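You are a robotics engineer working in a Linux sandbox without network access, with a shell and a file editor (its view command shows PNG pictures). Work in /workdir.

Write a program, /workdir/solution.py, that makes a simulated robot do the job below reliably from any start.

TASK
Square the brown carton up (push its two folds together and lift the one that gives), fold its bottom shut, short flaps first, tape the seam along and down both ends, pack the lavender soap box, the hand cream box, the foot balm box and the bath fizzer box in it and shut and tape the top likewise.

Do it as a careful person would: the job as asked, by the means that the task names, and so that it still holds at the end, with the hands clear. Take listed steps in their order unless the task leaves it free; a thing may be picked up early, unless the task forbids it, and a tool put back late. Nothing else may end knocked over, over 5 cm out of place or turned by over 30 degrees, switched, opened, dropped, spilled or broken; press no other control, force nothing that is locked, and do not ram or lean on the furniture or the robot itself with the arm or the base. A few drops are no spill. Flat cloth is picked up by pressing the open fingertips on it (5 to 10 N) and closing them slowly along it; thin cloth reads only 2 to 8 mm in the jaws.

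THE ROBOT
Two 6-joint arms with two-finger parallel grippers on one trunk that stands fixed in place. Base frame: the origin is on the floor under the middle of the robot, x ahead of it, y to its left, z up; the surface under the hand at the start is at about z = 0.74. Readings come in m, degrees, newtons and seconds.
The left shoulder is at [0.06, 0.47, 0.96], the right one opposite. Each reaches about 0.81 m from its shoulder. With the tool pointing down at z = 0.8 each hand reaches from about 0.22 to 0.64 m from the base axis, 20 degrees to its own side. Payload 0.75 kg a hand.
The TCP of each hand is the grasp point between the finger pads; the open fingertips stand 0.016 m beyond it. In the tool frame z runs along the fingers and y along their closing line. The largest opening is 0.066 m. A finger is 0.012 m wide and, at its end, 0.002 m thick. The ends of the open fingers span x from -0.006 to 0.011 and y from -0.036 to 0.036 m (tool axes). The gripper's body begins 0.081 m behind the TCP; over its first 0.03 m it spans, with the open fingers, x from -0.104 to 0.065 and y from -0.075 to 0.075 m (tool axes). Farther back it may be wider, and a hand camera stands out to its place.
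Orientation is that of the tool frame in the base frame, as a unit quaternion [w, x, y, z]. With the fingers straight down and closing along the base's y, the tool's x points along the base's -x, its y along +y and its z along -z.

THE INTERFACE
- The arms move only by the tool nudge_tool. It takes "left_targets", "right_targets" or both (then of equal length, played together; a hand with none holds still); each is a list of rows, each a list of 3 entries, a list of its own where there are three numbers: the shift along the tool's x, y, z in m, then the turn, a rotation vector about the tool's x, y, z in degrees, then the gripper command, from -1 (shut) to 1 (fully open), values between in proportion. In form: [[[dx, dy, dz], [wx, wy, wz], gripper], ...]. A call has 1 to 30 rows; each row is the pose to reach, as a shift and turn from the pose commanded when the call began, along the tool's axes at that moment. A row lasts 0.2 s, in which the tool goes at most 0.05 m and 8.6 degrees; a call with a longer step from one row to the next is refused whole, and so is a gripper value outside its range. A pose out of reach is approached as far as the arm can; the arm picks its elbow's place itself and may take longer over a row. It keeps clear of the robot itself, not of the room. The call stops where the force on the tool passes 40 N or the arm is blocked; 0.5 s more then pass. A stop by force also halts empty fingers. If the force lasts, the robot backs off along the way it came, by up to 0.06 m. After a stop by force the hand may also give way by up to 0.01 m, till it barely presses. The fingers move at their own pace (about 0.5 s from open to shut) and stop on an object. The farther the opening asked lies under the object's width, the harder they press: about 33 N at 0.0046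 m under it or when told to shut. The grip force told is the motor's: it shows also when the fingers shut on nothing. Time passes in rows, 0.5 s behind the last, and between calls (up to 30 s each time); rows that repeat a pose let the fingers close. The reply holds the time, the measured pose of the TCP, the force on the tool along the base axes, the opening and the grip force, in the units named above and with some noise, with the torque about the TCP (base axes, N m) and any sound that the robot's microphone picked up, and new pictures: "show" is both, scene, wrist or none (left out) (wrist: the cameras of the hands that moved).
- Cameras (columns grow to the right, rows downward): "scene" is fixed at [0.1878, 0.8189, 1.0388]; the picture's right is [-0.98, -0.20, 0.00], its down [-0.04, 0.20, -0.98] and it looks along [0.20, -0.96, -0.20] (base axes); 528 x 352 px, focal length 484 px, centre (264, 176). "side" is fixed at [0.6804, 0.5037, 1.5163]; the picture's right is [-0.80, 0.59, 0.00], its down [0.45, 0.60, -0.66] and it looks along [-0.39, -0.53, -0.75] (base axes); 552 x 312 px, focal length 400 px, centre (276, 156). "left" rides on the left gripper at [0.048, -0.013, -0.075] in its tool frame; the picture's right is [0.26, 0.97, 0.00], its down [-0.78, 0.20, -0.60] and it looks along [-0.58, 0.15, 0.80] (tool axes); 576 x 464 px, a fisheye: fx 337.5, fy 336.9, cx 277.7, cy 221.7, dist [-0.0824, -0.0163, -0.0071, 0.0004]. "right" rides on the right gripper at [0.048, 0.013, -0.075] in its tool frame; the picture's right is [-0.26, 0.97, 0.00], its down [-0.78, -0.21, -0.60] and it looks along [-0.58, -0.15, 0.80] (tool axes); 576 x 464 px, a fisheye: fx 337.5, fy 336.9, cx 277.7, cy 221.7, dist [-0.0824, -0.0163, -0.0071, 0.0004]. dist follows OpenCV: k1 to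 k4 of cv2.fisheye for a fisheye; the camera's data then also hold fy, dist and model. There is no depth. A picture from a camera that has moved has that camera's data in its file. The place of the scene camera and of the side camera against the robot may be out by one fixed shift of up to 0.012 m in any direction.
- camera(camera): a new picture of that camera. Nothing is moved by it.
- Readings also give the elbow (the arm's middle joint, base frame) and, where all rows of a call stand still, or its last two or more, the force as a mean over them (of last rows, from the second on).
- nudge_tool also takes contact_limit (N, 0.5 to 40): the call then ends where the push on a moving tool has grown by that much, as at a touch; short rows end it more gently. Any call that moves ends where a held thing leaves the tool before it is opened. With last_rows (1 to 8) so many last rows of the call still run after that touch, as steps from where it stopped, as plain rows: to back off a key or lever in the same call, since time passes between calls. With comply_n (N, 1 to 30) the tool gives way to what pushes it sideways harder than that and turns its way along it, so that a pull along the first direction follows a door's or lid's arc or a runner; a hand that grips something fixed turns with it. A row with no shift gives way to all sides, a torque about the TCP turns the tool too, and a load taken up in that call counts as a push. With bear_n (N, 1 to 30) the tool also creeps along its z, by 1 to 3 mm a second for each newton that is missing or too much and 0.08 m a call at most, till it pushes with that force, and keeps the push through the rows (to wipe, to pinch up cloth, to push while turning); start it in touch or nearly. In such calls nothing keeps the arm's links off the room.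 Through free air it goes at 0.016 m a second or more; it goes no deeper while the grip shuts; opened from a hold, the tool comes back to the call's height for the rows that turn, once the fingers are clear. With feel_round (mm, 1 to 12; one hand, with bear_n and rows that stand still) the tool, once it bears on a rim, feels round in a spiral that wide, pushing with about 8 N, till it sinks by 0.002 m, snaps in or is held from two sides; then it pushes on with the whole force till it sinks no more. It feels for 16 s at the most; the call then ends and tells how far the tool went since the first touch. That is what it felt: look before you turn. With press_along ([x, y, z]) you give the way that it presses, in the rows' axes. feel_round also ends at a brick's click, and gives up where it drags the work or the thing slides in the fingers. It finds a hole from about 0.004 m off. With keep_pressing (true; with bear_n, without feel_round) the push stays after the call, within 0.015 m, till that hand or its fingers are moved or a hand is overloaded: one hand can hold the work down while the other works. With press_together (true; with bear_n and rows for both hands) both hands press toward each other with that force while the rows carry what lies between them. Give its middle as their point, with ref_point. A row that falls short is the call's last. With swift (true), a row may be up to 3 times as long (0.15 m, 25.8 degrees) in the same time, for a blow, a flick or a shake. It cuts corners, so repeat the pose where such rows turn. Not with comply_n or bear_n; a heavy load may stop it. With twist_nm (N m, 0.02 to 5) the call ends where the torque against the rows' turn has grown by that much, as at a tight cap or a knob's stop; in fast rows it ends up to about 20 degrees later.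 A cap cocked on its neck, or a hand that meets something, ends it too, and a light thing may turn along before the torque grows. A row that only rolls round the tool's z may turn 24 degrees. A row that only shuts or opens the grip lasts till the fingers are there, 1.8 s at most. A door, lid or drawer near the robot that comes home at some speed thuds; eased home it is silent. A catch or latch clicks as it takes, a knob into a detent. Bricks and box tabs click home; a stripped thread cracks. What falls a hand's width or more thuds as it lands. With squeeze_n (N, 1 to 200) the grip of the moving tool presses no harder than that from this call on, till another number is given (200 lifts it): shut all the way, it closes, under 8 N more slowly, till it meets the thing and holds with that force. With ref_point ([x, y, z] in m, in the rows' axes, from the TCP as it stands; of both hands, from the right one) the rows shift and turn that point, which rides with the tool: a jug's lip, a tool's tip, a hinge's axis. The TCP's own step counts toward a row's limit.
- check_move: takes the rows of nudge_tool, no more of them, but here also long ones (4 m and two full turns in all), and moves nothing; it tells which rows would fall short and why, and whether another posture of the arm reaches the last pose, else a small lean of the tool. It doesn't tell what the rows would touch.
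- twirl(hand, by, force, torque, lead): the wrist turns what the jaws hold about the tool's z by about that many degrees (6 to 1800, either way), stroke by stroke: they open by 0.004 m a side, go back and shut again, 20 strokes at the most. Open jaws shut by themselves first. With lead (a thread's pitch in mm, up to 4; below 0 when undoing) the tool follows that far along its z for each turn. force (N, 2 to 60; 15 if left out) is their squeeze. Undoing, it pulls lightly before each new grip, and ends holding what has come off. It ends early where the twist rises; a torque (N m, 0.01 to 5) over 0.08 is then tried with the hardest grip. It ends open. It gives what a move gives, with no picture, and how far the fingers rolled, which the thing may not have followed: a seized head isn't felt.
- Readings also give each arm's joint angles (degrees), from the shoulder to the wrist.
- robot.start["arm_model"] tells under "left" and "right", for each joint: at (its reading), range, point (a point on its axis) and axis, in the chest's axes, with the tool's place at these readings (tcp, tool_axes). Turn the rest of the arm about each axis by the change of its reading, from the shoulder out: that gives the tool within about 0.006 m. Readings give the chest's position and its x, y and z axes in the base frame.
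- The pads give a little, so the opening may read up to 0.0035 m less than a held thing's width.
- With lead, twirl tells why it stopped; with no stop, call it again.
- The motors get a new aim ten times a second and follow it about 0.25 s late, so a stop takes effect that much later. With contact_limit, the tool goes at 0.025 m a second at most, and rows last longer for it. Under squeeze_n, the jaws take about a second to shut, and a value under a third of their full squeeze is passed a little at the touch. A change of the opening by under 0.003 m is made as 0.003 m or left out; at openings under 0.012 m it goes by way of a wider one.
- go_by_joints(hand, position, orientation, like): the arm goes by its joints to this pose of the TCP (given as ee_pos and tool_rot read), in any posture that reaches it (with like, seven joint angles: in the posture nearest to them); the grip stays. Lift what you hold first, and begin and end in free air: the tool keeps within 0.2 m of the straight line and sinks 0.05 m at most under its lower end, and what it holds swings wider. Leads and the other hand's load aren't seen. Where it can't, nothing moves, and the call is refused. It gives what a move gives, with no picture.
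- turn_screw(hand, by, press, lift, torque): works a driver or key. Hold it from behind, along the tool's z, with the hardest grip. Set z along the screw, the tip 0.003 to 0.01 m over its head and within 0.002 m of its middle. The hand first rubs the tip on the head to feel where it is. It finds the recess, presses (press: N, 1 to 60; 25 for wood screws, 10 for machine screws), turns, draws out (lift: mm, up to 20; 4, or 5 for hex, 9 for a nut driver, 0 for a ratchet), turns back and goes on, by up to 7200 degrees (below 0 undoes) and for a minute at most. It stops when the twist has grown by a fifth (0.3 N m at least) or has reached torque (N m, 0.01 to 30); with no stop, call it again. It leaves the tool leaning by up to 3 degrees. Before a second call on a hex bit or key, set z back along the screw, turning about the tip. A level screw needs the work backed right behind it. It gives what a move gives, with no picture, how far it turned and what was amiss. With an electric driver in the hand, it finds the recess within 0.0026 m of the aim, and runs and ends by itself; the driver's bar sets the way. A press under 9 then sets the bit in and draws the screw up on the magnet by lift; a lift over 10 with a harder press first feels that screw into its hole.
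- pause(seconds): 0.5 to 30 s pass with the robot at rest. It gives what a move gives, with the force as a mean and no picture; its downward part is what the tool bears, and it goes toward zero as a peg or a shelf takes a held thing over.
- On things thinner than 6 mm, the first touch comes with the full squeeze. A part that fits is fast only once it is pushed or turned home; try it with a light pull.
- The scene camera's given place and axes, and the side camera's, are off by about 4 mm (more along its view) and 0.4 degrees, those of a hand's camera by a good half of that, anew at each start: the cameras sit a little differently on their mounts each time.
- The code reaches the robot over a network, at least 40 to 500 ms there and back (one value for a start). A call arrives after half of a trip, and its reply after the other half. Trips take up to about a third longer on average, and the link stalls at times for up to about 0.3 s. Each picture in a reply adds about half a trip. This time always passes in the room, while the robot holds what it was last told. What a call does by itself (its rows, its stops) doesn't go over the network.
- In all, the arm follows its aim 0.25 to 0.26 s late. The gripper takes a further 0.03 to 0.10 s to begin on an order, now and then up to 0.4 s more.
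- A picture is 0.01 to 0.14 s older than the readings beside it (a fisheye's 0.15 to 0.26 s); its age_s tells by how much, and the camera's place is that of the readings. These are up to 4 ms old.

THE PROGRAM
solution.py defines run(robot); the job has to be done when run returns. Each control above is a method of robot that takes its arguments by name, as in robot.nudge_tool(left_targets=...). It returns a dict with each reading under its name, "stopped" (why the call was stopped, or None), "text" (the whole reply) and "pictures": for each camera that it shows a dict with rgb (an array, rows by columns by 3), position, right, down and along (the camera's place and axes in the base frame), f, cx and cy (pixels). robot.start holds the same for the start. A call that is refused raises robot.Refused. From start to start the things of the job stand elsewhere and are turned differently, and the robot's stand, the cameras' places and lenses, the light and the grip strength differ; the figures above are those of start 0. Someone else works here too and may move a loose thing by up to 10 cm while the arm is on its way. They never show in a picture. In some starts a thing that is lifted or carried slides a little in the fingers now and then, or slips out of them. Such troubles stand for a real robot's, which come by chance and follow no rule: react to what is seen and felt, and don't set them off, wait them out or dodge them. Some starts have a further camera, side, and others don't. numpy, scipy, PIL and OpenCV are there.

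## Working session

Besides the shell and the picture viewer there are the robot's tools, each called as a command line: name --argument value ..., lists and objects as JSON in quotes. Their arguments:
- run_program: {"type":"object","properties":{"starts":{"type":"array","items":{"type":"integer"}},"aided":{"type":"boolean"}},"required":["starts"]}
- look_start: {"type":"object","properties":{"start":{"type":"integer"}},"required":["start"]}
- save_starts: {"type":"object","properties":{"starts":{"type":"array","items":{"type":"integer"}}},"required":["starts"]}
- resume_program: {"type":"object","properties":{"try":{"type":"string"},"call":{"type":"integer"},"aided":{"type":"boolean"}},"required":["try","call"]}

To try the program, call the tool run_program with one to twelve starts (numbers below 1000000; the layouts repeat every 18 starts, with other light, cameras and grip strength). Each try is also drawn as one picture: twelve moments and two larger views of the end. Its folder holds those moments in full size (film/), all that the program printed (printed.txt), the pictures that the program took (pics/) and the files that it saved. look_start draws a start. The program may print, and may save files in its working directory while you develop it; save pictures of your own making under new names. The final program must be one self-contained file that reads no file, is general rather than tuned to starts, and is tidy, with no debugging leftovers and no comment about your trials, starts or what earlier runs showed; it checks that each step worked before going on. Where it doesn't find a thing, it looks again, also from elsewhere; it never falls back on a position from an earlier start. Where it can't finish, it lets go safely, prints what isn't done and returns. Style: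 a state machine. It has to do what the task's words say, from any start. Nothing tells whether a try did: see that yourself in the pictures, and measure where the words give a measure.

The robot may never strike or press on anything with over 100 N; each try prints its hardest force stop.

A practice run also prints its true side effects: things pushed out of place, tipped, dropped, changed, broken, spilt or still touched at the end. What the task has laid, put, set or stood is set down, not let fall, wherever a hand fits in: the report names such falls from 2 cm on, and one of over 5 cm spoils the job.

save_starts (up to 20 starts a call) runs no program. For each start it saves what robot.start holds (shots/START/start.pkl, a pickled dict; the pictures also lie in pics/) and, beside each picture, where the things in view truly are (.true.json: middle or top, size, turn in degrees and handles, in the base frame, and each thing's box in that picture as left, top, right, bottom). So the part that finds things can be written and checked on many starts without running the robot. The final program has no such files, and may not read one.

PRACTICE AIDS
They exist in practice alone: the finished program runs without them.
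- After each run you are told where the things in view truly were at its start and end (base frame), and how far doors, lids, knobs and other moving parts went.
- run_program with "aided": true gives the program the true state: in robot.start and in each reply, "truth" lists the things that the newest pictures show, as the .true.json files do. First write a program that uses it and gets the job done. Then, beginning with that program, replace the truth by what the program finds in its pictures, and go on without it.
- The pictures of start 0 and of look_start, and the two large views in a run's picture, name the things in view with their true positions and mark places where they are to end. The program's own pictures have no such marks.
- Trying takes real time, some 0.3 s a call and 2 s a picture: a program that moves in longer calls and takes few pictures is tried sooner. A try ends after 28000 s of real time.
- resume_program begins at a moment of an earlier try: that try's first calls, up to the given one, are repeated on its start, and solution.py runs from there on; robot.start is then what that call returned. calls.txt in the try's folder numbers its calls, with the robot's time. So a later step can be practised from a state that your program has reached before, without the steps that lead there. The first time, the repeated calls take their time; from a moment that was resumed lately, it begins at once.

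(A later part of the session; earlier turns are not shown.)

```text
truly, at the end (base frame, m): brown carton middle [0.365, -0.179, 0.792], turned 162.0 degrees; lavender soap box middle [0.433, -0.148, 0.762], turned 74.0 degrees; brown carton inside top [0.387, -0.111, 0.748], turned 162.0 degrees; hand cream box middle [0.4, -0.071, 0.764], turned -17.0 degrees; foot balm box middle [0.328, -0.107, 0.761], turned 75.0 degrees; bath fizzer box middle [0.377, -0.123, 0.769], turned -18.0 degrees; tape gun middle [0.437, -0.465, 0.769], turned -10.0 degrees; brown carton front top flap middle [0.376, -0.145, 0.843], turned to 90.3 degrees (shut 90.0, open 0.0); brown carton left top flap middle [0.447, -0.131, 0.839], turned to 90.5 degrees (shut 90.0, open 0.0); brown carton right top flap middle [0.321, -0.089, 0.838], turned to 91.9 degrees (shut 90.0, open 0.0); brown carton back top flap middle [0.392, -0.075, 0.843], turned to 90.4 degrees (shut 90.0, open 0.0); brown carton front bottom flap middle [0.376, -0.145, 0.742], turned to 90.0 degrees (shut 90.0, open 0.0); brown carton left wall middle [0.481, -0.14, 0.792], turned to 87.6 degrees (shut 90.0, open 0.0)
truly, parts that move: brown carton left bottom flap turns from 90 (shut) to 0 (open) degrees: 0 at the start, 0 to 155 on the way, 89.7 at the end; brown carton left wall turns from 90 (shut) to 0 (open) degrees: 2 at the start, 2 to 135 on the way, 87.6 at the end; brown carton front bottom flap turns from 90 (shut) to 0 (open) degrees: 0 at the start, -1 to 90.5 on the way, 90 at the end; brown carton left top flap turns from 90 (shut) to 0 (open) degrees: 0 at the start, 0 to 144.4 on the way, 90.5 at the end; brown carton front top flap turns from 90 (shut) to 0 (open) degrees: 0 at the start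, -153.4 to 90.4 on the way, 90.3 at the end; brown carton back bottom flap turns from 90 (shut) to 0 (open) degrees: 0 at the start, -6.8 to 90.6 on the way, 90 at the end; brown carton back wall turns from 90 (shut) to 0 (open) degrees: 178 at the start, 45 to 178 on the way, 92.4 at the end; brown carton back top flap turns from 90 (shut) to 0 (open) degrees: 0 at the start, -155.6 to 90.4 on the way, 90.4 at the end
survey
calibrate
take stock
clear tray
align flat
sight flat
open flat
straighten
stand up
fold short flaps
bend long flaps
fold long flaps
fetch gun
tape
tape end
return gun
check tape
turn over
spread flaps
pick box
set box
pick box
set box
pick box
set box
pick box
set box
fold short flaps
bend long flaps
fold long flaps
fetch gun
tape
tape end
return gun
check tape
clear carton
check gun
return tray
finish

start 83: the program ran to its end; ended at 1490 s after 697 calls; force stops 0; side effects: none; picture: runs/121_start83/film.png
truly, at the start (base frame, m): brown carton middle [0.492, -0.098, 0.742], turned -143.0 degrees; lavender soap box middle [0.397, 0.185, 0.759], turned 29.0 degrees; brown carton inside top [0.465, -0.063, 0.813], turned -143.0 degrees; hand cream box middle [0.361, 0.263, 0.761], turned 29.0 degrees; foot balm box middle [0.52, 0.247, 0.758], turned 29.0 degrees; bath fizzer box middle [0.486, 0.326, 0.769], turned 29.0 degrees; grey gift tray middle [0.437, 0.253, 0.746], turned 29.0 degrees; brown carton back bottom flap middle [0.328, -0.113, 0.751], turned to 0.0 degrees (shut 90.0, open 0.0); brown carton right bottom flap middle [0.306, -0.134, 0.744], turned to -0.0 degrees (shut 90.0, open 0.0); brown carton back wall middle [0.38, -0.182, 0.751], turned to 178.0 degrees (shut 90.0, open 0.0);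 brown carton left bottom flap middle [0.467, -0.014, 0.748], turned to 0.0 degrees (shut 90.0, open 0.0); brown carton right wall middle [0.356, -0.2, 0.744], turned to 2.0 degrees (shut 90.0, open 0.0); brown carton front bottom flap middle [0.44, -0.029, 0.742], turned to 0.0 degrees (shut 90.0, open 0.0); brown carton back top flap middle [0.432, -0.251, 0.751], turned to 0.0 degrees (shut 90.0, open 0.0); brown carton right top flap middle [0.405, -0.266, 0.744], turned to -0.0 degrees (shut 90.0, open 0.0); brown carton left wall middle [0.516, -0.08, 0.748], turned to 2.0 degrees (shut 90.0, open 0.0)
truly, at the end (base frame, m): brown carton middle [0.36, -0.176, 0.792], turned 161.0 degrees; lavender soap box middle [0.428, -0.146, 0.762], turned 72.0 degrees; brown carton inside top [0.384, -0.108, 0.748], turned 161.0 degrees; hand cream box middle [0.4, -0.07, 0.764], turned -18.0 degrees; foot balm box middle [0.326, -0.111, 0.761], turned 72.0 degrees; bath fizzer box middle [0.377, -0.126, 0.769], turned -19.0 degrees; tape gun middle [0.45, -0.511, 0.769], turned -6.0 degrees; grey gift tray middle [0.436, 0.259, 0.746], turned 30.0 degrees; brown carton front top flap middle [0.372, -0.142, 0.843], turned to 90.3 degrees (shut 90.0, open 0.0); brown carton left top flap middle [0.443, -0.13, 0.839], turned to 91.0 degrees (shut 90.0, open 0.0); brown carton right top flap middle [0.319, -0.083, 0.837], turned to 94.0 degrees (shut 90.0, open 0.0); brown carton left wall middle [0.477, -0.14, 0.792], turned to 87.2 degrees (shut 90.0, open 0.0); brown carton back top flap middle [0.39, -0.072, 0.843], turned to 90.4 degrees (shut 90.0, open 0.0); brown carton front bottom flap middle [0.372, -0.142, 0.742], turned to 90.0 degrees (shut 90.0, open 0.0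)
truly, parts that move: brown carton back bottom flap turns from 90 (shut) to 0 (open) degrees: 0 at the start, -10.1 to 90.7 on the way, 90 at the end; brown carton right bottom flap turns from 90 (shut) to 0 (open) degrees: -0 at the start, -0 to 169.2 on the way, 89.7 at the end; brown carton back wall turns from 90 (shut) to 0 (open) degrees: 178 at the start, 45 to 178 on the way, 92.8 at the end; brown carton left bottom flap turns from 90 (shut) to 0 (open) degrees: 0 at the start, 0 to 157.7 on the way, 89.7 at the end; brown carton right wall turns from 90 (shut) to 0 (open) degrees: 2 at the start, 2 to 135 on the way, 87.2 at the end; brown carton front bottom flap turns from 90 (shut) to 0 (open) degrees: 0 at the start, -0.4 to 90.5 on the way, 90 at the end; brown carton back top flap turns from 90 (shut) to 0 (open) degrees: 0 at the start, -154.9 to 90.5 on the way, 90.4 at the end; brown carton right top flap turns from 90 (shut) to 0 (open) degrees: -0 at the start, -0.3 to 154 on the way, 94 at the end
survey
calibrate
take stock
clear tray
align flat
sight flat
open flat
straighten
stand up
fold short flaps
bend long flaps
fold long flaps
fetch gun
tape
tape end
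return gun
check tape
turn over
spread flaps
pick box
set box
pick box
set box
pick box
set box
pick box
set box
fold short flaps
bend long flaps
fold long flaps
fetch gun
tape
tape end
return gun
check tape
clear carton
check gun
return tray
finish

start 84: the program ran to its end; ended at 1373 s after 660 calls; force stops 0; side effects: none; picture: runs/121_start84/film.png
truly, at the start (base frame, m): brown carton middle [0.438, -0.116, 0.742], turned -71.0 degrees; lavender soap box middle [0.349, 0.136, 0.759], turned 19.0 degrees; brown carton inside top [0.396, -0.13, 0.813], turned -71.0 degrees; hand cream box middle [0.327, 0.218, 0.761], turned 19.0 degrees; foot balm box middle [0.481, 0.176, 0.758], turned 19.0 degrees; bath fizzer box middle [0.461, 0.259, 0.769], turned 19.0 degrees; brown carton left bottom flap middle [0.351, -0.114, 0.748], turned to 0.0 degrees (shut 90.0, open 0.0); brown carton front bottom flap middle [0.357, -0.144, 0.742], turned to 0.0 degrees (shut 90.0, open 0.0); brown carton left wall middle [0.429, -0.087, 0.748], turned to 2.0 degrees (shut 90.0, open 0.0); brown carton back bottom flap middle [0.402, -0.276, 0.751], turned to 0.0 degrees (shut 90.0, open 0.0); grey gift tray middle [0.4, 0.196, 0.746], turned 19.0 degrees; brown carton back wall middle [0.484, -0.248, 0.751], turned to 178.0 degrees (shut 90.0, open 0.0); brown carton right bottom flap middle [0.416, -0.303, 0.744], turned to -0.0 degrees (shut 90.0, open 0.0); brown carton left top flap middle [0.507, -0.06, 0.748], turned to 0.0 degrees (shut 90.0, open 0.0); brown carton front top flap middle [0.52, -0.088, 0.742], turned to 0.0 degrees (shut 90.0, open 0.0); brown carton right wall middle [0.494, -0.277, 0.744], turned to 2.0 degrees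 (shut 90.0, open 0.0)
truly, at the end (base frame, m): brown carton middle [0.351, -0.184, 0.792], turned 162.0 degrees; lavender soap box middle [0.42, -0.155, 0.762], turned 72.0 degrees; brown carton inside top [0.372, -0.115, 0.748], turned 162.0 degrees; hand cream box middle [0.383, -0.076, 0.764], turned -16.0 degrees; foot balm box middle [0.305, -0.12, 0.761], turned 73.0 degrees; bath fizzer box middle [0.362, -0.135, 0.769], turned -18.0 degrees; tape gun middle [0.449, -0.574, 0.769], turned -2.0 degrees; brown carton front top flap middle [0.361, -0.15, 0.843], turned to 90.4 degrees (shut 90.0, open 0.0); grey gift tray middle [0.401, 0.194, 0.746], turned 19.0 degrees; brown carton left top flap middle [0.432, -0.136, 0.838], turned to 91.8 degrees (shut 90.0, open 0.0); brown carton right top flap middle [0.307, -0.093, 0.838], turned to 92.6 degrees (shut 90.0, open 0.0); brown carton back top flap middle [0.377, -0.079, 0.843], turned to 90.4 degrees (shut 90.0, open 0.0); brown carton left wall middle [0.466, -0.145, 0.792], turned to 87.2 degrees (shut 90.0, open 0.0); brown carton front bottom flap middle [0.361, -0.15, 0.742], turned to 90.0 degrees (shut 90.0, open 0.0)
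truly, parts that move: brown carton left bottom flap turns from 90 (shut) to 0 (open) degrees: 0 at the start, 0 to 155.9 on the way, 89.7 at the end; brown carton front bottom flap turns from 90 (shut) to 0 (open) degrees: 0 at the start, -1.2 to 90.5 on the way, 90 at the end; brown carton left wall turns from 90 (shut) to 0 (open) degrees: 2 at the start, 2 to 135 on the way, 87.2 at the end; brown carton back bottom flap turns from 90 (shut) to 0 (open) degrees: 0 at the start, -7.3 to 90.5 on the way, 90 at the end; brown carton back wall turns from 90 (shut) to 0 (open) degrees: 178 at the start, 45 to 178 on the way, 92.8 at the end; brown carton right bottom flap turns from 90 (shut) to 0 (open) degrees: -0 at the start, -0 to 163.7 on the way, 89.7 at the end; brown carton left top flap turns from 90 (shut) to 0 (open) degrees: 0 at the start, 0 to 149.6 on the way, 91.8 at the end; brown carton front top flap turns from 90 (shut) to 0 (open) degrees: 0 at the start, -153.1 to 90.6 on the way, 90.4 at the end
survey
calibrate
take stock
clear tray
align flat
sight flat
open flat
straighten
stand up
fold short flaps
bend long flaps
fold long flaps
fetch gun
tape
tape end
return gun
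check tape
turn over
spread flaps
pick box
set box
pick box
set box
pick box
set box
pick box
set box
fold short flaps
bend long flaps
fold long flaps
fetch gun
tape
tape end
return gun
check tape
clear carton
check gun
return tray
finish

start 85: the program ran to its end; ended at 1510 s after 666 calls; force stops 0; side effects: none; picture: runs/121_start85/film.png
truly, at the start (base frame, m): lavender soap box middle [0.458, 0.134, 0.759], turned 140.0 degrees; brown carton inside top [0.374, -0.17, 0.813], turned -105.0 degrees; hand cream box middle [0.399, 0.072, 0.761], turned 140.0 degrees; foot balm box middle [0.355, 0.226, 0.758], turned 140.0 degrees; bath fizzer box middle [0.294, 0.166, 0.769], turned 140.0 degrees; brown carton left bottom flap middle [0.345, -0.131, 0.748], turned to 0.0 degrees (shut 90.0, open 0.0); brown carton front bottom flap middle [0.333, -0.16, 0.742], turned to 0.0 degrees (shut 90.0, open 0.0); brown carton left wall middle [0.425, -0.153, 0.748], turned to 2.0 degrees (shut 90.0, open 0.0); grey gift tray middle [0.38, 0.146, 0.746], turned 140.0 degrees; brown carton back bottom flap middle [0.297, -0.295, 0.751], turned to 0.0 degrees (shut 90.0, open 0.0); brown carton back wall middle [0.38, -0.317, 0.751], turned to 178.0 degrees (shut 90.0, open 0.0); brown carton left top flap middle [0.504, -0.174, 0.748], turned to 0.0 degrees (shut 90.0, open 0.0); brown carton front top flap middle [0.5, -0.205, 0.742], turned to 0.0 degrees (shut 90.0, open 0.0); brown carton back top flap middle [0.464, -0.34, 0.751], turned to 0.0 degrees (shut 90.0, open 0.0); carton leaflet middle [0.665, -0.189, 0.873], turned -90.0 degrees
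truly, at the end (base frame, m): brown carton middle [0.352, -0.176, 0.792], turned 155.0 degrees; lavender soap box middle [0.421, -0.15, 0.762], turned 67.0 degrees; brown carton inside top [0.382, -0.111, 0.748], turned 155.0 degrees; hand cream box middle [0.397, -0.069, 0.764], turned -23.0 degrees; brown carton front top flap middle [0.367, -0.144, 0.843], turned to 90.3 degrees (shut 90.0, open 0.0); tape gun middle [0.531, -0.512, 0.769], turned 6.0 degrees; brown carton left top flap middle [0.439, -0.138, 0.839], turned to 90.5 degrees (shut 90.0, open 0.0); grey gift tray middle [0.378, 0.157, 0.746], turned 140.0 degrees; brown carton right top flap middle [0.32, -0.08, 0.837], turned to 92.7 degrees (shut 90.0, open 0.0); brown carton left wall middle [0.472, -0.152, 0.792], turned to 87.3 degrees (shut 90.0, open 0.0); brown carton back top flap middle [0.392, -0.075, 0.843], turned to 90.4 degrees (shut 90.0, open 0.0); brown carton front bottom flap middle [0.367, -0.144, 0.742], turned to 90.0 degrees (shut 90.0, open 0.0)
truly, parts that move: brown carton left bottom flap turns from 90 (shut) to 0 (open) degrees: 0 at the start, 0 to 153.1 on the way, 89.7 at the end; brown carton front bottom flap turns from 90 (shut) to 0 (open) degrees: 0 at the start, -1.1 to 90.4 on the way, 90 at the end; brown carton left wall turns from 90 (shut) to 0 (open) degrees: 2 at the start, 2 to 135 on the way, 87.3 at the end; brown carton back bottom flap turns from 90 (shut) to 0 (open) degrees: 0 at the start, -7.6 to 90.6 on the way, 90 at the end; brown carton back wall turns from 90 (shut) to 0 (open) degrees: 178 at the start, 45 to 178 on the way, 92.7 at the end; brown carton left top flap turns from 90 (shut) to 0 (open) degrees: 0 at the start, 0 to 149.6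 on the way, 90.5 at the end; brown carton front top flap turns from 90 (shut) to 0 (open) degrees: 0 at the start, -151.5 to 90.5 on the way, 90.3 at the end; brown carton back top flap turns from 90 (shut) to 0 (open) degrees: 0 at the start, -153.3 to 90.4 on the way, 90.4 at the end
survey
calibrate
take stock
clear tray
align flat
sight flat
open flat
straighten
stand up
fold short flaps
bend long flaps
fold long flaps
fetch gun
tape
tape end
return gun
check tape
turn over
spread flaps
pick box
set box
pick box
set box
pick box
set box
pick box
set box
fold short flaps
bend long flaps
fold long flaps
fetch gun
tape
tape end
return gun
check tape
clear carton
check gun
return tray
finish

start 86: the program ran to its end; ended at 1606 s after 635 calls; force stops 0; side effects: none; picture: runs/121_start86/film.png
truly, at the start (base frame, m): brown carton middle [0.365, -0.209, 0.742], turned -107.0 degrees; lavender soap box middle [0.522, 0.08, 0.759], turned 95.0 degrees; brown carton inside top [0.323, -0.196, 0.813], turned -107.0 degrees; hand cream box middle [0.437, 0.079, 0.761], turned 95.0 degrees; foot balm box middle [0.516, 0.217, 0.758], turned 95.0 degrees; bath fizzer box middle [0.431, 0.218, 0.769], turned 95.0 degrees; brown carton left top flap middle [0.453, -0.203, 0.748], turned to 0.0 degrees (shut 90.0, open 0.0); brown carton front top flap middle [0.448, -0.233, 0.742], turned to 0.0 degrees (shut 90.0, open 0.0); brown carton left wall middle [0.374, -0.18, 0.748], turned to 2.0 degrees (shut 90.0, open 0.0); brown carton back top flap middle [0.408, -0.367, 0.751], turned to 0.0 degrees (shut 90.0, open 0.0); grey gift tray middle [0.477, 0.144, 0.746], turned 95.0 degrees; brown carton back wall middle [0.326, -0.343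, 0.751], turned to 178.0 degrees (shut 90.0, open 0.0); brown carton left bottom flap middle [0.295, -0.156, 0.748], turned to 0.0 degrees (shut 90.0, open 0.0); brown carton front bottom flap middle [0.283, -0.184, 0.742], turned to 0.0 degrees (shut 90.0, open 0.0); brown carton right top flap middle [0.396, -0.395, 0.744], turned to -0.0 degrees (shut 90.0, open 0.0); brown carton right wall middle [0.317, -0.372, 0.744], turned to 2.0 degrees (shut 90.0, open 0.0)
truly, at the end (base frame, m): brown carton middle [0.318, -0.142, 0.792], turned 178.0 degrees; lavender soap box middle [0.376, -0.077, 0.762], turned 91.0 degrees; brown carton inside top [0.321, -0.07, 0.748], turned 178.0 degrees; hand cream box middle [0.415, 0.092, 0.761], turned 92.0 degrees; foot balm box middle [0.515, 0.222, 0.758], turned 93.0 degrees; bath fizzer box middle [0.43, 0.226, 0.769], turned 93.0 degrees; brown carton front top flap middle [0.317, -0.177, 0.849], turned to -79.7 degrees (shut 90.0, open 0.0); tape gun middle [0.352, -0.643, 0.769], turned -5.0 degrees; brown carton right top flap middle [0.216, -0.067, 0.875], turned to -0.0 degrees (shut 90.0, open 0.0); brown carton left top flap middle [0.42, -0.074, 0.875], turned to 0.0 degrees (shut 90.0, open 0.0); brown carton back top flap middle [0.319, 0.037, 0.849], turned to -80.6 degrees (shut 90.0, open 0.0); grey gift tray middle [0.474, 0.15, 0.746], turned 93.0 degrees
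truly, parts that move: brown carton left top flap turns from 90 (shut) to 0 (open) degrees: 0 at the start, 0 to 0 on the way, 0 at the end; brown carton front top flap turns from 90 (shut) to 0 (open) degrees: 0 at the start, -151.6 to 6.6 on the way, -79.7 at the end; brown carton left wall turns from 90 (shut) to 0 (open) degrees: 2 at the start, 2 to 135 on the way, 87.8 at the end; brown carton back top flap turns from 90 (shut) to 0 (open) degrees: 0 at the start, -152.8 to 1.4 on the way, -80.6 at the end; brown carton back wall turns from 90 (shut) to 0 (open) degrees: 178 at the start, 45 to 178 on the way, 92.2 at the end; brown carton left bottom flap turns from 90 (shut) to 0 (open) degrees: 0 at the start, 0 to 154.1 on the way, 90 at the end; brown carton front bottom flap turns from 90 (shut) to 0 (open) degrees: 0 at the start, -0.4 to 90.5 on the way, 90.2 at the end; brown carton right top flap turns from 90 (shut) to 0 (open) degrees: -0 at the start, -0 to -0 on the way, -0 at the end
survey
calibrate
take stock
clear tray
align flat
sight flat
open flat
straighten
stand up
fold short flaps
bend long flaps
fold long flaps
fetch gun
tape
tape end
return gun
check tape
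turn over
spread flaps
pick box
set box
pick box
set box
  failed: the left hand finds no way to [0.305 0.019 0.914]
draw back
look again
pick box
set box
  failed: the left hand cannot reach [ 0.305 -0.012  0.914]
draw back
look again
pick box
set box
  failed: the left hand cannot reach [ 0.305 -0.013  0.914]
draw back
look again
pick box
set box
  failed: the left hand cannot reach [ 0.304 -0.013  0.914]
give up
Not done: packing the hand cream box; packing the foot balm box; packing the bath fizzer box; shutting and taping the top

start 87: the program ran to its end; ended at 1495 s after 649 calls; force stops 0; side effects: none; picture: runs/121_start87/film.png
truly, at the start (base frame, m): brown carton middle [0.405, -0.103, 0.742], turned -85.0 degrees; lavender soap box middle [0.518, 0.241, 0.759], turned 88.0 degrees; brown carton inside top [0.361, -0.107, 0.813], turned -85.0 degrees; hand cream box middle [0.433, 0.25, 0.761], turned 88.0 degrees; foot balm box middle [0.528, 0.378, 0.758], turned 88.0 degrees; bath fizzer box middle [0.444, 0.39, 0.769], turned 88.0 degrees; brown carton left bottom flap middle [0.32, -0.081, 0.748], turned to 0.0 degrees (shut 90.0, open 0.0); brown carton left wall middle [0.403, -0.073, 0.748], turned to 2.0 degrees (shut 90.0, open 0.0); brown carton front bottom flap middle [0.319, -0.111, 0.742], turned to 0.0 degrees (shut 90.0, open 0.0); brown carton left top flap middle [0.485, -0.066, 0.748], turned to 0.0 degrees (shut 90.0, open 0.0); brown carton front top flap middle [0.491, -0.096, 0.742], turned to 0.0 degrees (shut 90.0, open 0.0); brown carton back bottom flap middle [0.332, -0.251, 0.751], turned to 0.0 degrees (shut 90.0, open 0.0); brown carton back wall middle [0.418, -0.243, 0.751], turned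 to 178.0 degrees (shut 90.0, open 0.0); brown carton right bottom flap middle [0.339, -0.28, 0.744], turned to -0.0 degrees (shut 90.0, open 0.0); brown carton right wall middle [0.421, -0.273, 0.744], turned to 2.0 degrees (shut 90.0, open 0.0); brown carton back top flap middle [0.504, -0.235, 0.751], turned to 0.0 degrees (shut 90.0, open 0.0)
truly, at the end (base frame, m): brown carton middle [0.357, -0.18, 0.792], turned 161.0 degrees; lavender soap box middle [0.426, -0.151, 0.762], turned 73.0 degrees; brown carton inside top [0.38, -0.112, 0.748], turned 161.0 degrees; hand cream box middle [0.39, -0.072, 0.764], turned -18.0 degrees; foot balm box middle [0.318, -0.115, 0.761], turned 72.0 degrees; bath fizzer box middle [0.369, -0.129, 0.77], turned 72.0 degrees; tape gun middle [0.437, -0.447, 0.769], turned -5.0 degrees; brown carton front top flap middle [0.369, -0.146, 0.843], turned to 90.3 degrees (shut 90.0, open 0.0); grey gift tray middle [0.481, 0.31, 0.746], turned 88.0 degrees; brown carton left top flap middle [0.439, -0.134, 0.838], turned to 91.2 degrees (shut 90.0, open 0.0); brown carton right top flap middle [0.315, -0.088, 0.837], turned to 92.8 degrees (shut 90.0, open 0.0); brown carton back top flap middle [0.385, -0.076, 0.843], turned to 90.4 degrees (shut 90.0, open 0.0); brown carton left wall middle [0.474, -0.143, 0.792], turned to 87.2 degrees (shut 90.0, open 0.0)
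truly, parts that move: brown carton left bottom flap turns from 90 (shut) to 0 (open) degrees: 0 at the start, 0 to 155.6 on the way, 89.7 at the end; brown carton left wall turns from 90 (shut) to 0 (open) degrees: 2 at the start, 2 to 135 on the way, 87.2 at the end; brown carton front bottom flap turns from 90 (shut) to 0 (open) degrees: 0 at the start, -1.5 to 90.5 on the way, 90 at the end; brown carton left top flap turns from 90 (shut) to 0 (open) degrees: 0 at the start, 0 to 149.6 on the way, 91.2 at the end; brown carton front top flap turns from 90 (shut) to 0 (open) degrees: 0 at the start, -151.7 to 90.7 on the way, 90.3 at the end; brown carton back bottom flap turns from 90 (shut) to 0 (open) degrees: 0 at the start, -12.1 to 90.6 on the way, 90 at the end; brown carton back wall turns from 90 (shut) to 0 (open) degrees: 178 at the start, 45 to 178 on the way, 92.8 at the end; brown carton right bottom flap turns from 90 (shut) to 0 (open) degrees: -0 at the start, -0 to 166.2 on the way, 89.7 at the end
survey
calibrate
take stock
clear tray
align flat
sight flat
open flat
straighten
stand up
fold short flaps
bend long flaps
fold long flaps
fetch gun
tape
tape end
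return gun
check tape
turn over
spread flaps
pick box
set box
pick box
set box
pick box
set box
pick box
set box
fold short flaps
bend long flaps
fold long flaps
fetch gun
tape
tape end
return gun
check tape
clear carton
check gun
return tray
finish

start 88: the program ran to its end; ended at 1781 s after 718 calls; force stops 0; side effects: none; picture: runs/121_start88/film.png
truly, at the start (base frame, m): brown carton middle [0.377, -0.169, 0.742], turned -87.0 degrees; lavender soap box middle [0.367, 0.251, 0.759], turned -112.0 degrees; brown carton inside top [0.333, -0.172, 0.813], turned -87.0 degrees; hand cream box middle [0.443, 0.213, 0.761], turned -112.0 degrees; foot balm box middle [0.31, 0.125, 0.758], turned -112.0 degrees; bath fizzer box middle [0.385, 0.085, 0.769], turned -112.0 degrees; grey gift tray middle [0.378, 0.173, 0.746], turned -112.0 degrees; brown carton left wall middle [0.376, -0.139, 0.748], turned to 2.0 degrees (shut 90.0, open 0.0); brown carton left bottom flap middle [0.293, -0.143, 0.748], turned to 0.0 degrees (shut 90.0, open 0.0); brown carton back wall middle [0.384, -0.309, 0.751], turned to 178.0 degrees (shut 90.0, open 0.0); brown carton front bottom flap middle [0.291, -0.174, 0.742], turned to 0.0 degrees (shut 90.0, open 0.0); brown carton back bottom flap middle [0.298, -0.313, 0.751], turned to 0.0 degrees (shut 90.0, open 0.0); brown carton left top flap middle [0.458, -0.135, 0.748], turned to 0.0 degrees (shut 90.0, open 0.0); brown carton front top flap middle [0.464, -0.165, 0.742], turned to 0.0 degrees (shut 90.0, open 0.0); brown carton back top flap middle [0.47, -0.305, 0.751], turned to 0.0 degrees (shut 90.0, open 0.0); brown carton right wall middle [0.386, -0.339, 0.744], turned to 2.0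 degrees (shut 90.0, open 0.0)
truly, at the end (base frame, m): brown carton middle [0.354, -0.179, 0.792], turned 162.0 degrees; lavender soap box middle [0.42, -0.148, 0.762], turned -106.0 degrees; brown carton inside top [0.375, -0.111, 0.748], turned 162.0 degrees; hand cream box middle [0.384, -0.071, 0.764], turned 163.0 degrees; foot balm box middle [0.312, -0.108, 0.761], turned -108.0 degrees; bath fizzer box middle [0.365, -0.125, 0.768], turned -108.0 degrees; brown carton front top flap middle [0.364, -0.145, 0.843], turned to 90.3 degrees (shut 90.0, open 0.0); brown carton left top flap middle [0.435, -0.131, 0.839], turned to 90.8 degrees (shut 90.0, open 0.0); grey gift tray middle [0.391, 0.181, 0.746], turned -112.0 degrees; brown carton right top flap middle [0.309, -0.089, 0.837], turned to 93.5 degrees (shut 90.0, open 0.0); tape gun middle [0.571, -0.588, 0.769], turned 0.0 degrees; brown carton back top flap middle [0.38, -0.075, 0.843], turned to 90.4 degrees (shut 90.0, open 0.0); brown carton left wall middle [0.469, -0.14, 0.792], turned to 87.2 degrees (shut 90.0, open 0.0); brown carton front bottom flap middle [0.364, -0.145, 0.742], turned to 90.0 degrees (shut 90.0, open 0.0)
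truly, parts that move: brown carton left wall turns from 90 (shut) to 0 (open) degrees: 2 at the start, 2 to 135 on the way, 87.2 at the end; brown carton left bottom flap turns from 90 (shut) to 0 (open) degrees: 0 at the start, 0 to 155.2 on the way, 89.7 at the end; brown carton back wall turns from 90 (shut) to 0 (open) degrees: 178 at the start, 45 to 178 on the way, 92.8 at the end; brown carton front bottom flap turns from 90 (shut) to 0 (open) degrees: 0 at the start, -0.4 to 90.5 on the way, 90 at the end; brown carton back bottom flap turns from 90 (shut) to 0 (open) degrees: 0 at the start, -6.5 to 90.7 on the way, 90 at the end; brown carton left top flap turns from 90 (shut) to 0 (open) degrees: 0 at the start, 0 to 149.6 on the way, 90.8 at the end; brown carton front top flap turns from 90 (shut) to 0 (open) degrees: 0 at the start, -150.6 to 90.6 on the way, 90.3 at the end; brown carton back top flap turns from 90 (shut) to 0 (open) degrees: 0 at the start, -154.2 to 90.4 on the way, 90.4 at the end
survey
calibrate
take stock
clear tray
align flat
sight flat
open flat
straighten
stand up
fold short flaps
bend long flaps
fold long flaps
fetch gun
tape
tape end
return gun
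check tape
turn over
spread flaps
pick box
set box
pick box
set box
pick box
set box
  failed: the left hand was stopped on its way: stopped in row 7 (left hand): the held thing left the tool; the commanded pose is now the measured one
draw back
look again
pick box
set box
pick box
set box
fold short flaps
bend long flaps
fold long flaps
fetch gun
tape
tape end
return gun
check tape
clear carton
check gun
return tray
finish

start 90: the program ran to its end; ended at 1547 s after 647 calls; force stops 0; side effects: none; picture: runs/121_start90/film.png
truly, at the start (base frame, m): brown carton middle [0.369, -0.094, 0.742], turned -1.0 degrees; lavender soap box middle [0.457, 0.183, 0.759], turned 146.0 degrees; brown carton inside top [0.368, -0.139, 0.813], turned -1.0 degrees; hand cream box middle [0.405, 0.116, 0.761], turned 146.0 degrees; foot balm box middle [0.345, 0.263, 0.758], turned 146.0 degrees; bath fizzer box middle [0.291, 0.197, 0.769], turned 146.0 degrees; brown carton left bottom flap middle [0.337, -0.176, 0.748], turned to 0.0 degrees (shut 90.0, open 0.0); brown carton left wall middle [0.338, -0.093, 0.748], turned to 2.0 degrees (shut 90.0, open 0.0); grey gift tray middle [0.378, 0.187, 0.746], turned 146.0 degrees; brown carton front bottom flap middle [0.367, -0.18, 0.742], turned to 0.0 degrees (shut 90.0, open 0.0); brown carton left top flap middle [0.34, -0.011, 0.748], turned to 0.0 degrees (shut 90.0, open 0.0); brown carton front top flap middle [0.37, -0.008, 0.742], turned to 0.0 degrees (shut 90.0, open 0.0); brown carton back bottom flap middle [0.507, -0.182, 0.751], turned to 0.0 degrees (shut 90.0, open 0.0); brown carton back wall middle [0.508, -0.096, 0.751], turned to 178.0 degrees (shut 90.0, open 0.0);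 brown carton back top flap middle [0.51, -0.01, 0.751], turned to 0.0 degrees (shut 90.0, open 0.0); brown carton right top flap middle [0.54, -0.014, 0.744], turned to -0.0 degrees (shut 90.0, open 0.0)
truly, at the end (base frame, m): brown carton middle [0.362, -0.178, 0.792], turned 160.0 degrees; lavender soap box middle [0.432, -0.15, 0.762], turned 71.0 degrees; brown carton inside top [0.386, -0.111, 0.748], turned 160.0 degrees; hand cream box middle [0.398, -0.071, 0.764], turned -19.0 degrees; foot balm box middle [0.321, -0.111, 0.761], turned 70.0 degrees; bath fizzer box middle [0.376, -0.125, 0.768], turned 160.0 degrees; tape gun middle [0.424, -0.541, 0.769], turned -11.0 degrees; brown carton front top flap middle [0.374, -0.145, 0.843], turned to 90.2 degrees (shut 90.0, open 0.0); grey gift tray middle [0.379, 0.198, 0.746], turned 142.0 degrees; brown carton left top flap middle [0.445, -0.134, 0.839], turned to 90.5 degrees (shut 90.0, open 0.0); brown carton right top flap middle [0.321, -0.086, 0.838], turned to 92.1 degrees (shut 90.0, open 0.0); brown carton left wall middle [0.479, -0.144, 0.792], turned to 87.2 degrees (shut 90.0, open 0.0); brown carton back top flap middle [0.392, -0.075, 0.843], turned to 90.4 degrees (shut 90.0, open 0.0); brown carton front bottom flap middle [0.374, -0.145, 0.742], turned to 90.0 degrees (shut 90.0, open 0.0)
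truly, parts that move: brown carton left bottom flap turns from 90 (shut) to 0 (open) degrees: 0 at the start, 0 to 154.2 on the way, 89.7 at the end; brown carton left wall turns from 90 (shut) to 0 (open) degrees: 2 at the start, 2 to 135 on the way, 87.2 at the end; brown carton front bottom flap turns from 90 (shut) to 0 (open) degrees: 0 at the start, -2.5 to 90.5 on the way, 90 at the end; brown carton left top flap turns from 90 (shut) to 0 (open) degrees: 0 at the start, 0 to 149.4 on the way, 90.5 at the end; brown carton front top flap turns from 90 (shut) to 0 (open) degrees: 0 at the start, -151.4 to 90.4 on the way, 90.2 at the end; brown carton back bottom flap turns from 90 (shut) to 0 (open) degrees: 0 at the start, -7.1 to 90.6 on the way, 90 at the end; brown carton back wall turns from 90 (shut) to 0 (open) degrees: 178 at the start, 45 to 178 on the way, 92.8 at the end; brown carton back top flap turns from 90 (shut) to 0 (open) degrees: 0 at the start, -151.9 to 90.4 on the way, 90.4 at the end
survey
calibrate
take stock
clear tray
align flat
  failed: there is no way to drag the flat carton
draw back
look again
align flat
sight flat
open flat
straighten
stand up
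fold short flaps
bend long flaps
fold long flaps
fetch gun
tape
tape end
return gun
check tape
turn over
spread flaps
pick box
set box
pick box
set box
pick box
set box
pick box
set box
fold short flaps
bend long flaps
fold long flaps
fetch gun
tape
tape end
return gun
check tape
clear carton
check gun
return tray
finish

start 91: the program ran to its end; ended at 1664 s after 746 calls; force stops 0; side effects: none; picture: runs/121_start91/film.png
truly, at the start (base frame, m): brown carton middle [0.446, -0.038, 0.742], turned -105.0 degrees; lavender soap box middle [0.354, 0.338, 0.759], turned -62.0 degrees; brown carton inside top [0.403, -0.027, 0.813], turned -105.0 degrees; hand cream box middle [0.432, 0.373, 0.761], turned -62.0 degrees; foot balm box middle [0.416, 0.214, 0.758], turned -62.0 degrees; bath fizzer box middle [0.494, 0.248, 0.769], turned -62.0 degrees; grey gift tray middle [0.422, 0.297, 0.746], turned -62.0 degrees; brown carton left bottom flap middle [0.374, 0.012, 0.748], turned to 0.0 degrees (shut 90.0, open 0.0); brown carton front bottom flap middle [0.362, -0.016, 0.742], turned to 0.0 degrees (shut 90.0, open 0.0); brown carton back bottom flap middle [0.327, -0.151, 0.751], turned to 0.0 degrees (shut 90.0, open 0.0); brown carton left wall middle [0.454, -0.009, 0.748], turned to 2.0 degrees (shut 90.0, open 0.0); brown carton right bottom flap middle [0.323, -0.181, 0.744], turned to -0.0 degrees (shut 90.0, open 0.0); brown carton back wall middle [0.41, -0.173, 0.751], turned to 178.0 degrees (shut 90.0, open 0.0); brown carton left top flap middle [0.533, -0.03, 0.748], turned to 0.0 degrees (shut 90.0, open 0.0); brown carton front top flap middle [0.529, -0.06, 0.742], turned to 0.0 degrees (shut 90.0, open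 0.0); brown carton back top flap middle [0.494, -0.195, 0.751], turned to 0.0 degrees (shut 90.0, open 0.0)
truly, at the end (base frame, m): brown carton middle [0.352, -0.172, 0.792], turned 161.0 degrees; lavender soap box middle [0.421, -0.137, 0.762], turned -108.0 degrees; brown carton inside top [0.374, -0.104, 0.748], turned 161.0 degrees; hand cream box middle [0.383, -0.062, 0.764], turned -19.0 degrees; foot balm box middle [0.31, -0.102, 0.761], turned -108.0 degrees; bath fizzer box middle [0.363, -0.12, 0.77], turned -110.0 degrees; tape gun middle [0.474, -0.43, 0.769], turned 1.0 degrees; grey gift tray middle [0.421, 0.297, 0.746], turned -59.0 degrees; brown carton front top flap middle [0.363, -0.138, 0.843], turned to 90.3 degrees (shut 90.0, open 0.0); brown carton left top flap middle [0.434, -0.125, 0.839], turned to 90.5 degrees (shut 90.0, open 0.0); brown carton right top flap middle [0.309, -0.08, 0.838], turned to 92.4 degrees (shut 90.0, open 0.0); brown carton left wall middle [0.468, -0.135, 0.792], turned to 87.2 degrees (shut 90.0, open 0.0); brown carton back top flap middle [0.38, -0.067, 0.843], turned to 90.4 degrees (shut 90.0, open 0.0); brown carton front bottom flap middle [0.363, -0.138, 0.742], turned to 90.0 degrees (shut 90.0, open 0.0)
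truly, parts that move: brown carton left bottom flap turns from 90 (shut) to 0 (open) degrees: 0 at the start, 0 to 162.3 on the way, 89.7 at the end; brown carton front bottom flap turns from 90 (shut) to 0 (open) degrees: 0 at the start, 0 to 91.1 on the way, 90 at the end; brown carton back bottom flap turns from 90 (shut) to 0 (open) degrees: 0 at the start, -6.5 to 90.7 on the way, 90 at the end; brown carton left wall turns from 90 (shut) to 0 (open) degrees: 2 at the start, 2 to 135 on the way, 87.2 at the end; brown carton right bottom flap turns from 90 (shut) to 0 (open) degrees: -0 at the start, -0 to 164.2 on the way, 89.7 at the end; brown carton back wall turns from 90 (shut) to 0 (open) degrees: 178 at the start, 45 to 178 on the way, 92.8 at the end; brown carton left top flap turns from 90 (shut) to 0 (open) degrees: 0 at the start, 0 to 149.6 on the way, 90.5 at the end; brown carton front top flap turns from 90 (shut) to 0 (open) degrees: 0 at the start, -152.9 to 90.5 on the way, 90.3 at the end
survey
calibrate
take stock
clear tray
align flat
sight flat
open flat
straighten
stand up
fold short flaps
bend long flaps
fold long flaps
fetch gun
tape
  failed: the right hand was stopped on its way: stopped in row 5 (right hand): the held thing left the tool; the commanded pose is now the measured one
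draw back
look again
bend long flaps
fold long flaps
fetch gun
tape
tape end
return gun
check tape
turn over
spread flaps
pick box
set box
pick box
set box
pick box
set box
pick box
set box
fold short flaps
bend long flaps
fold long flaps
fetch gun
tape
tape end
return gun
check tape
clear carton
check gun
return tray
finish

start 92: the program ran to its end; ended at 1431 s after 661 calls; force stops 0; side effects: none; picture: runs/121_start92/film.png
truly, at the start (base frame, m): brown carton middle [0.293, -0.215, 0.742], turned -79.0 degrees; lavender soap box middle [0.372, 0.223, 0.759], turned -113.0 degrees; brown carton inside top [0.249, -0.224, 0.813], turned -79.0 degrees; hand cream box middle [0.448, 0.184, 0.761], turned -113.0 degrees; foot balm box middle [0.314, 0.097, 0.758], turned -113.0 degrees; bath fizzer box middle [0.389, 0.057, 0.769], turned -113.0 degrees; brown carton back top flap middle [0.404, -0.336, 0.751], turned to 0.0 degrees (shut 90.0, open 0.0); brown carton back wall middle [0.32, -0.353, 0.751], turned to 178.0 degrees (shut 90.0, open 0.0); brown carton front top flap middle [0.377, -0.199, 0.742], turned to 0.0 degrees (shut 90.0, open 0.0); brown carton left top flap middle [0.368, -0.17, 0.748], turned to 0.0 degrees (shut 90.0, open 0.0); brown carton left wall middle [0.287, -0.186, 0.748], turned to 2.0 degrees (shut 90.0, open 0.0); brown carton right top flap middle [0.406, -0.366, 0.744], turned to -0.0 degrees (shut 90.0, open 0.0); grey gift tray middle [0.382, 0.145, 0.746], turned -113.0 degrees; brown carton back bottom flap middle [0.235, -0.369, 0.751], turned to 0.0 degrees (shut 90.0, open 0.0); brown carton left bottom flap middle [0.206, -0.202, 0.748], turned to 0.0 degrees (shut 90.0, open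 0.0); brown carton front bottom flap middle [0.208, -0.232, 0.742], turned to 0.0 degrees (shut 90.0, open 0.0)
truly, at the end (base frame, m): brown carton middle [0.358, -0.174, 0.792], turned 161.0 degrees; lavender soap box middle [0.427, -0.148, 0.762], turned -108.0 degrees; brown carton inside top [0.381, -0.106, 0.748], turned 161.0 degrees; hand cream box middle [0.395, -0.068, 0.764], turned 162.0 degrees; foot balm box middle [0.321, -0.108, 0.761], turned -107.0 degrees; bath fizzer box middle [0.371, -0.125, 0.768], turned -109.0 degrees; tape gun middle [0.381, -0.591, 0.769], turned 16.0 degrees; brown carton front top flap middle [0.369, -0.141, 0.843], turned to 90.3 degrees (shut 90.0, open 0.0); brown carton left top flap middle [0.44, -0.128, 0.839], turned to 90.3 degrees (shut 90.0, open 0.0); brown carton right top flap middle [0.316, -0.083, 0.838], turned to 92.0 degrees (shut 90.0, open 0.0); grey gift tray middle [0.381, 0.145, 0.746], turned -114.0 degrees; brown carton back top flap middle [0.387, -0.07, 0.843], turned to 90.4 degrees (shut 90.0, open 0.0); brown carton left wall middle [0.475, -0.138, 0.792], turned to 87.7 degrees (shut 90.0, open 0.0); brown carton front bottom flap middle [0.369, -0.141, 0.742], turned to 90.0 degrees (shut 90.0, open 0.0)
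truly, parts that move: brown carton back top flap turns from 90 (shut) to 0 (open) degrees: 0 at the start, -151.3 to 90.4 on the way, 90.4 at the end; brown carton back wall turns from 90 (shut) to 0 (open) degrees: 178 at the start, 45 to 178 on the way, 92.3 at the end; brown carton front top flap turns from 90 (shut) to 0 (open) degrees: 0 at the start, -152.9 to 90.4 on the way, 90.3 at the end; brown carton left top flap turns from 90 (shut) to 0 (open) degrees: 0 at the start, 0 to 144.4 on the way, 90.3 at the end; brown carton left wall turns from 90 (shut) to 0 (open) degrees: 2 at the start, 2 to 135 on the way, 87.7 at the end; brown carton right top flap turns from 90 (shut) to 0 (open) degrees: -0 at the start, -0 to 153.3 on the way, 92 at the end; brown carton back bottom flap turns from 90 (shut) to 0 (open) degrees: 0 at the start, -7.4 to 90.6 on the way, 90 at the end; brown carton left bottom flap turns from 90 (shut) to 0 (open) degrees: 0 at the start, 0 to 155.5 on the way, 89.7 at the end
survey
calibrate
take stock
clear tray
align flat
sight flat
open flat
straighten
stand up
fold short flaps
bend long flaps
fold long flaps
fetch gun
tape
tape end
return gun
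check tape
turn over
spread flaps
pick box
set box
pick box
set box
pick box
set box
pick box
set box
fold short flaps
bend long flaps
fold long flaps
fetch gun
tape
tape end
return gun
check tape
clear carton
check gun
return tray
finish
```

```bash
cd /workdir/tmp && cp ../solution.py solution_run121.py && python3 ts.py 121 82 83 84 85 87 && cp /tmp/ts.png /tmp/ts_a.png && python3 ts.py 121 88 90 91 92 76 && cp /tmp/ts.png /tmp/ts_b.png
```

```text
83 incomplete [704]
84 incomplete [358]
92 incomplete [665]
```

View /tmp/ts_a.png

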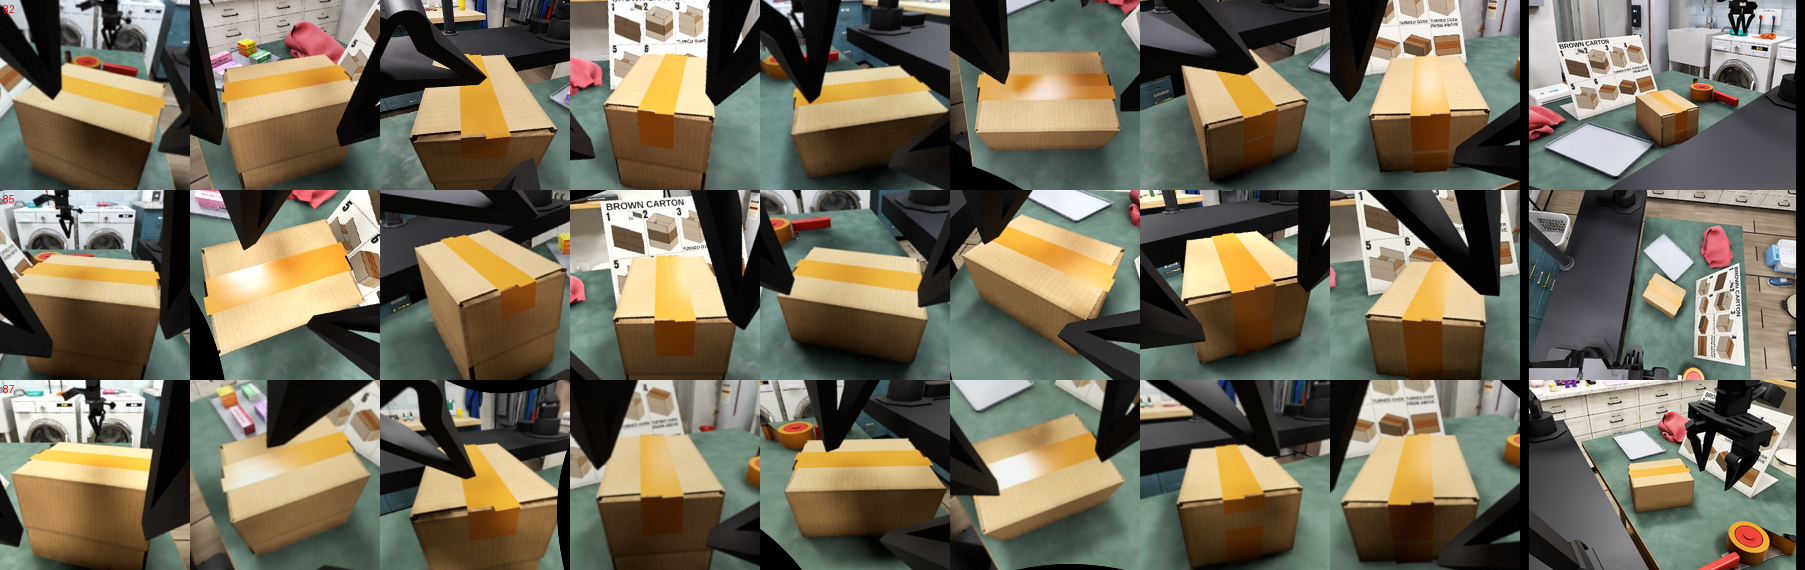

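View /tmp/ts_b.png

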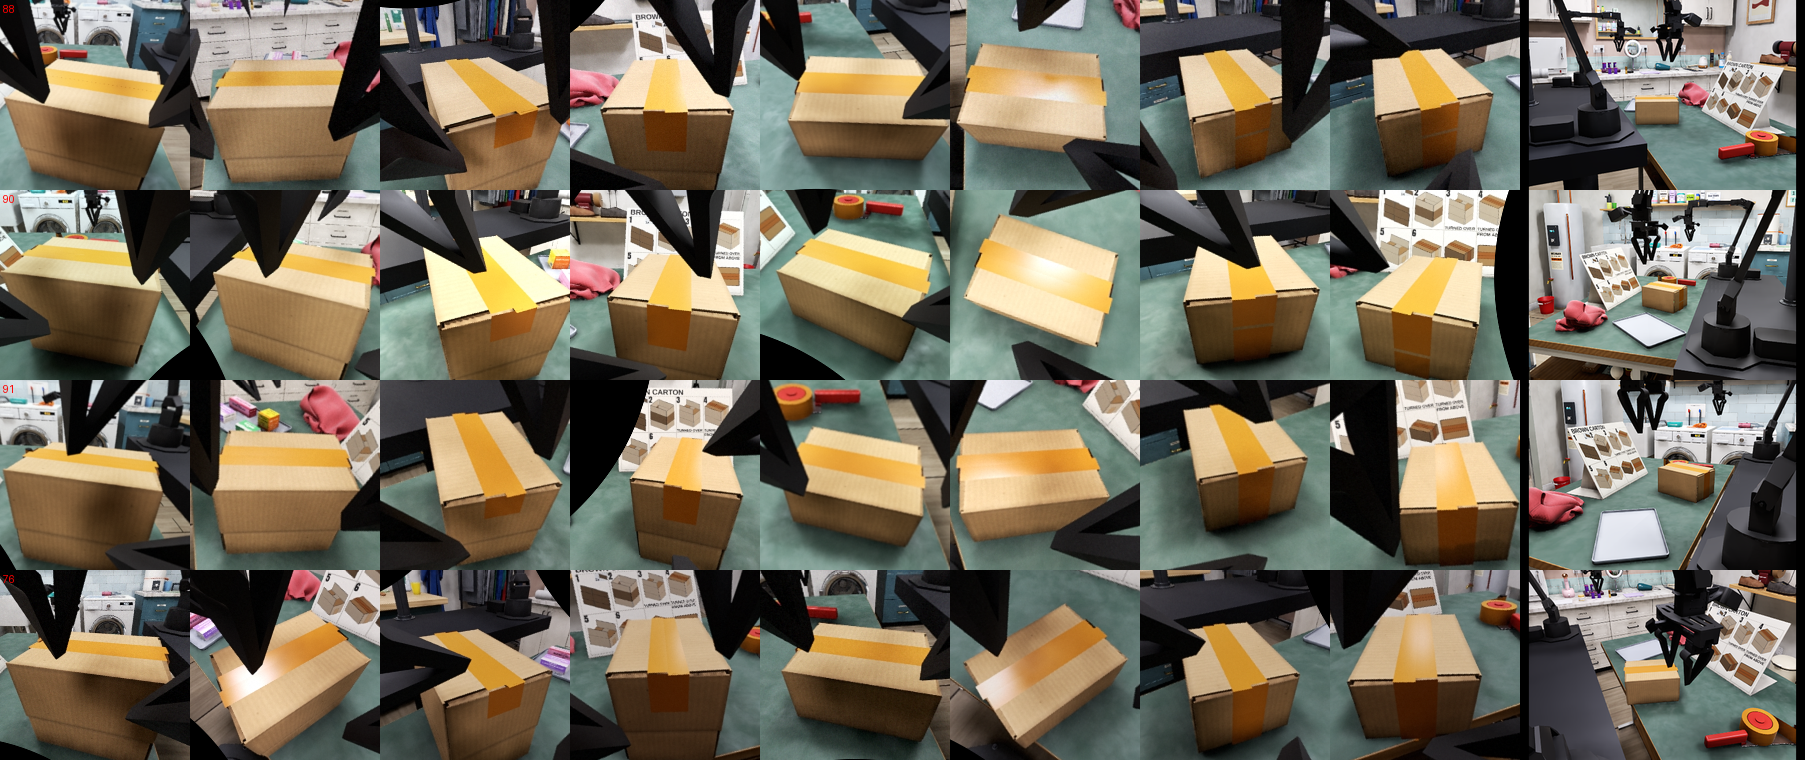

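```bash
cd /workdir/tmp && for s in 83 84 92; do ls ../runs/121_start$s/pics/*.png | grep -v scene | grep -v side | xargs -n1 basename | sed 's/.png//;s/_right/r/;s/_left/l/' | sort -n | tr '\n' ' '; echo; echo; done
```

```text
000l 000r 003l 005r 009l 011r 015l 017r 022r 027r 034r 039r 043r 047r 051r 055r 059r 065l 070l 074l 078l 082l 087l 091l 095l 098l 102l 124l 127l 130l 154r 159r 162r 168l 171l 177l 198l 202r 219l 223r 234l 237r 258l 263r 278l 281r 304l 307r 321r 324r 327r 338r 342r 395l 400r 403l 406r 412r 416r 437l 441r 453l 456r 471l 474r 479l 502l 530l 555l 578l 581r 596l 599r 618l 622r 636r 639r 642r 651r 655r 704l 708r 713r 718r 721r 724r 728r 731l 734l 750l 753l 

000l 000r 003l 005r 009l 011r 015l 017r 022r 027r 031r 035r 039r 043r 047r 051r 054r 058r 064l 069l 073l 077l 081l 085l 089l 092l 097l 115l 118l 122l 128r 133r 137r 142l 147l 150l 172l 175r 194l 197r 208l 212r 230l 235r 246l 249r 268l 271r 284r 287r 290r 302r 306r 358l 363r 369r 374r 394l 399r 412l 415r 426l 429r 435l 458l 482l 509l 531l 534r 551l 554r 572l 577r 590r 593r 596r 610r 614r 663l 668r 671l 675r 680r 684r 687r 690r 693r 696l 699l 715l 718l 

000l 000r 003l 005r 009l 011r 015l 017r 022r 027r 034r 038r 043r 047r 051r 055r 058r 064r 068r 074l 079l 083l 087l 092l 096l 101l 106l 109l 113l 131l 134l 138l 164r 169r 172r 179l 184l 187l 208l 213r 230l 234r 247l 250r 268l 273r 284l 287r 307l 310r 323r 326r 330r 339r 344r 394l 398r 401l 404r 410r 415r 434l 438r 451l 454r 465l 468r 473l 494l 509l 527l 544l 547r 559l 562r 579l 584r 595r 598r 601r 610r 616r 665l 669r 674r 680r 683r 687r 690r 693r 696r 699l 702l 715l 718l 
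```

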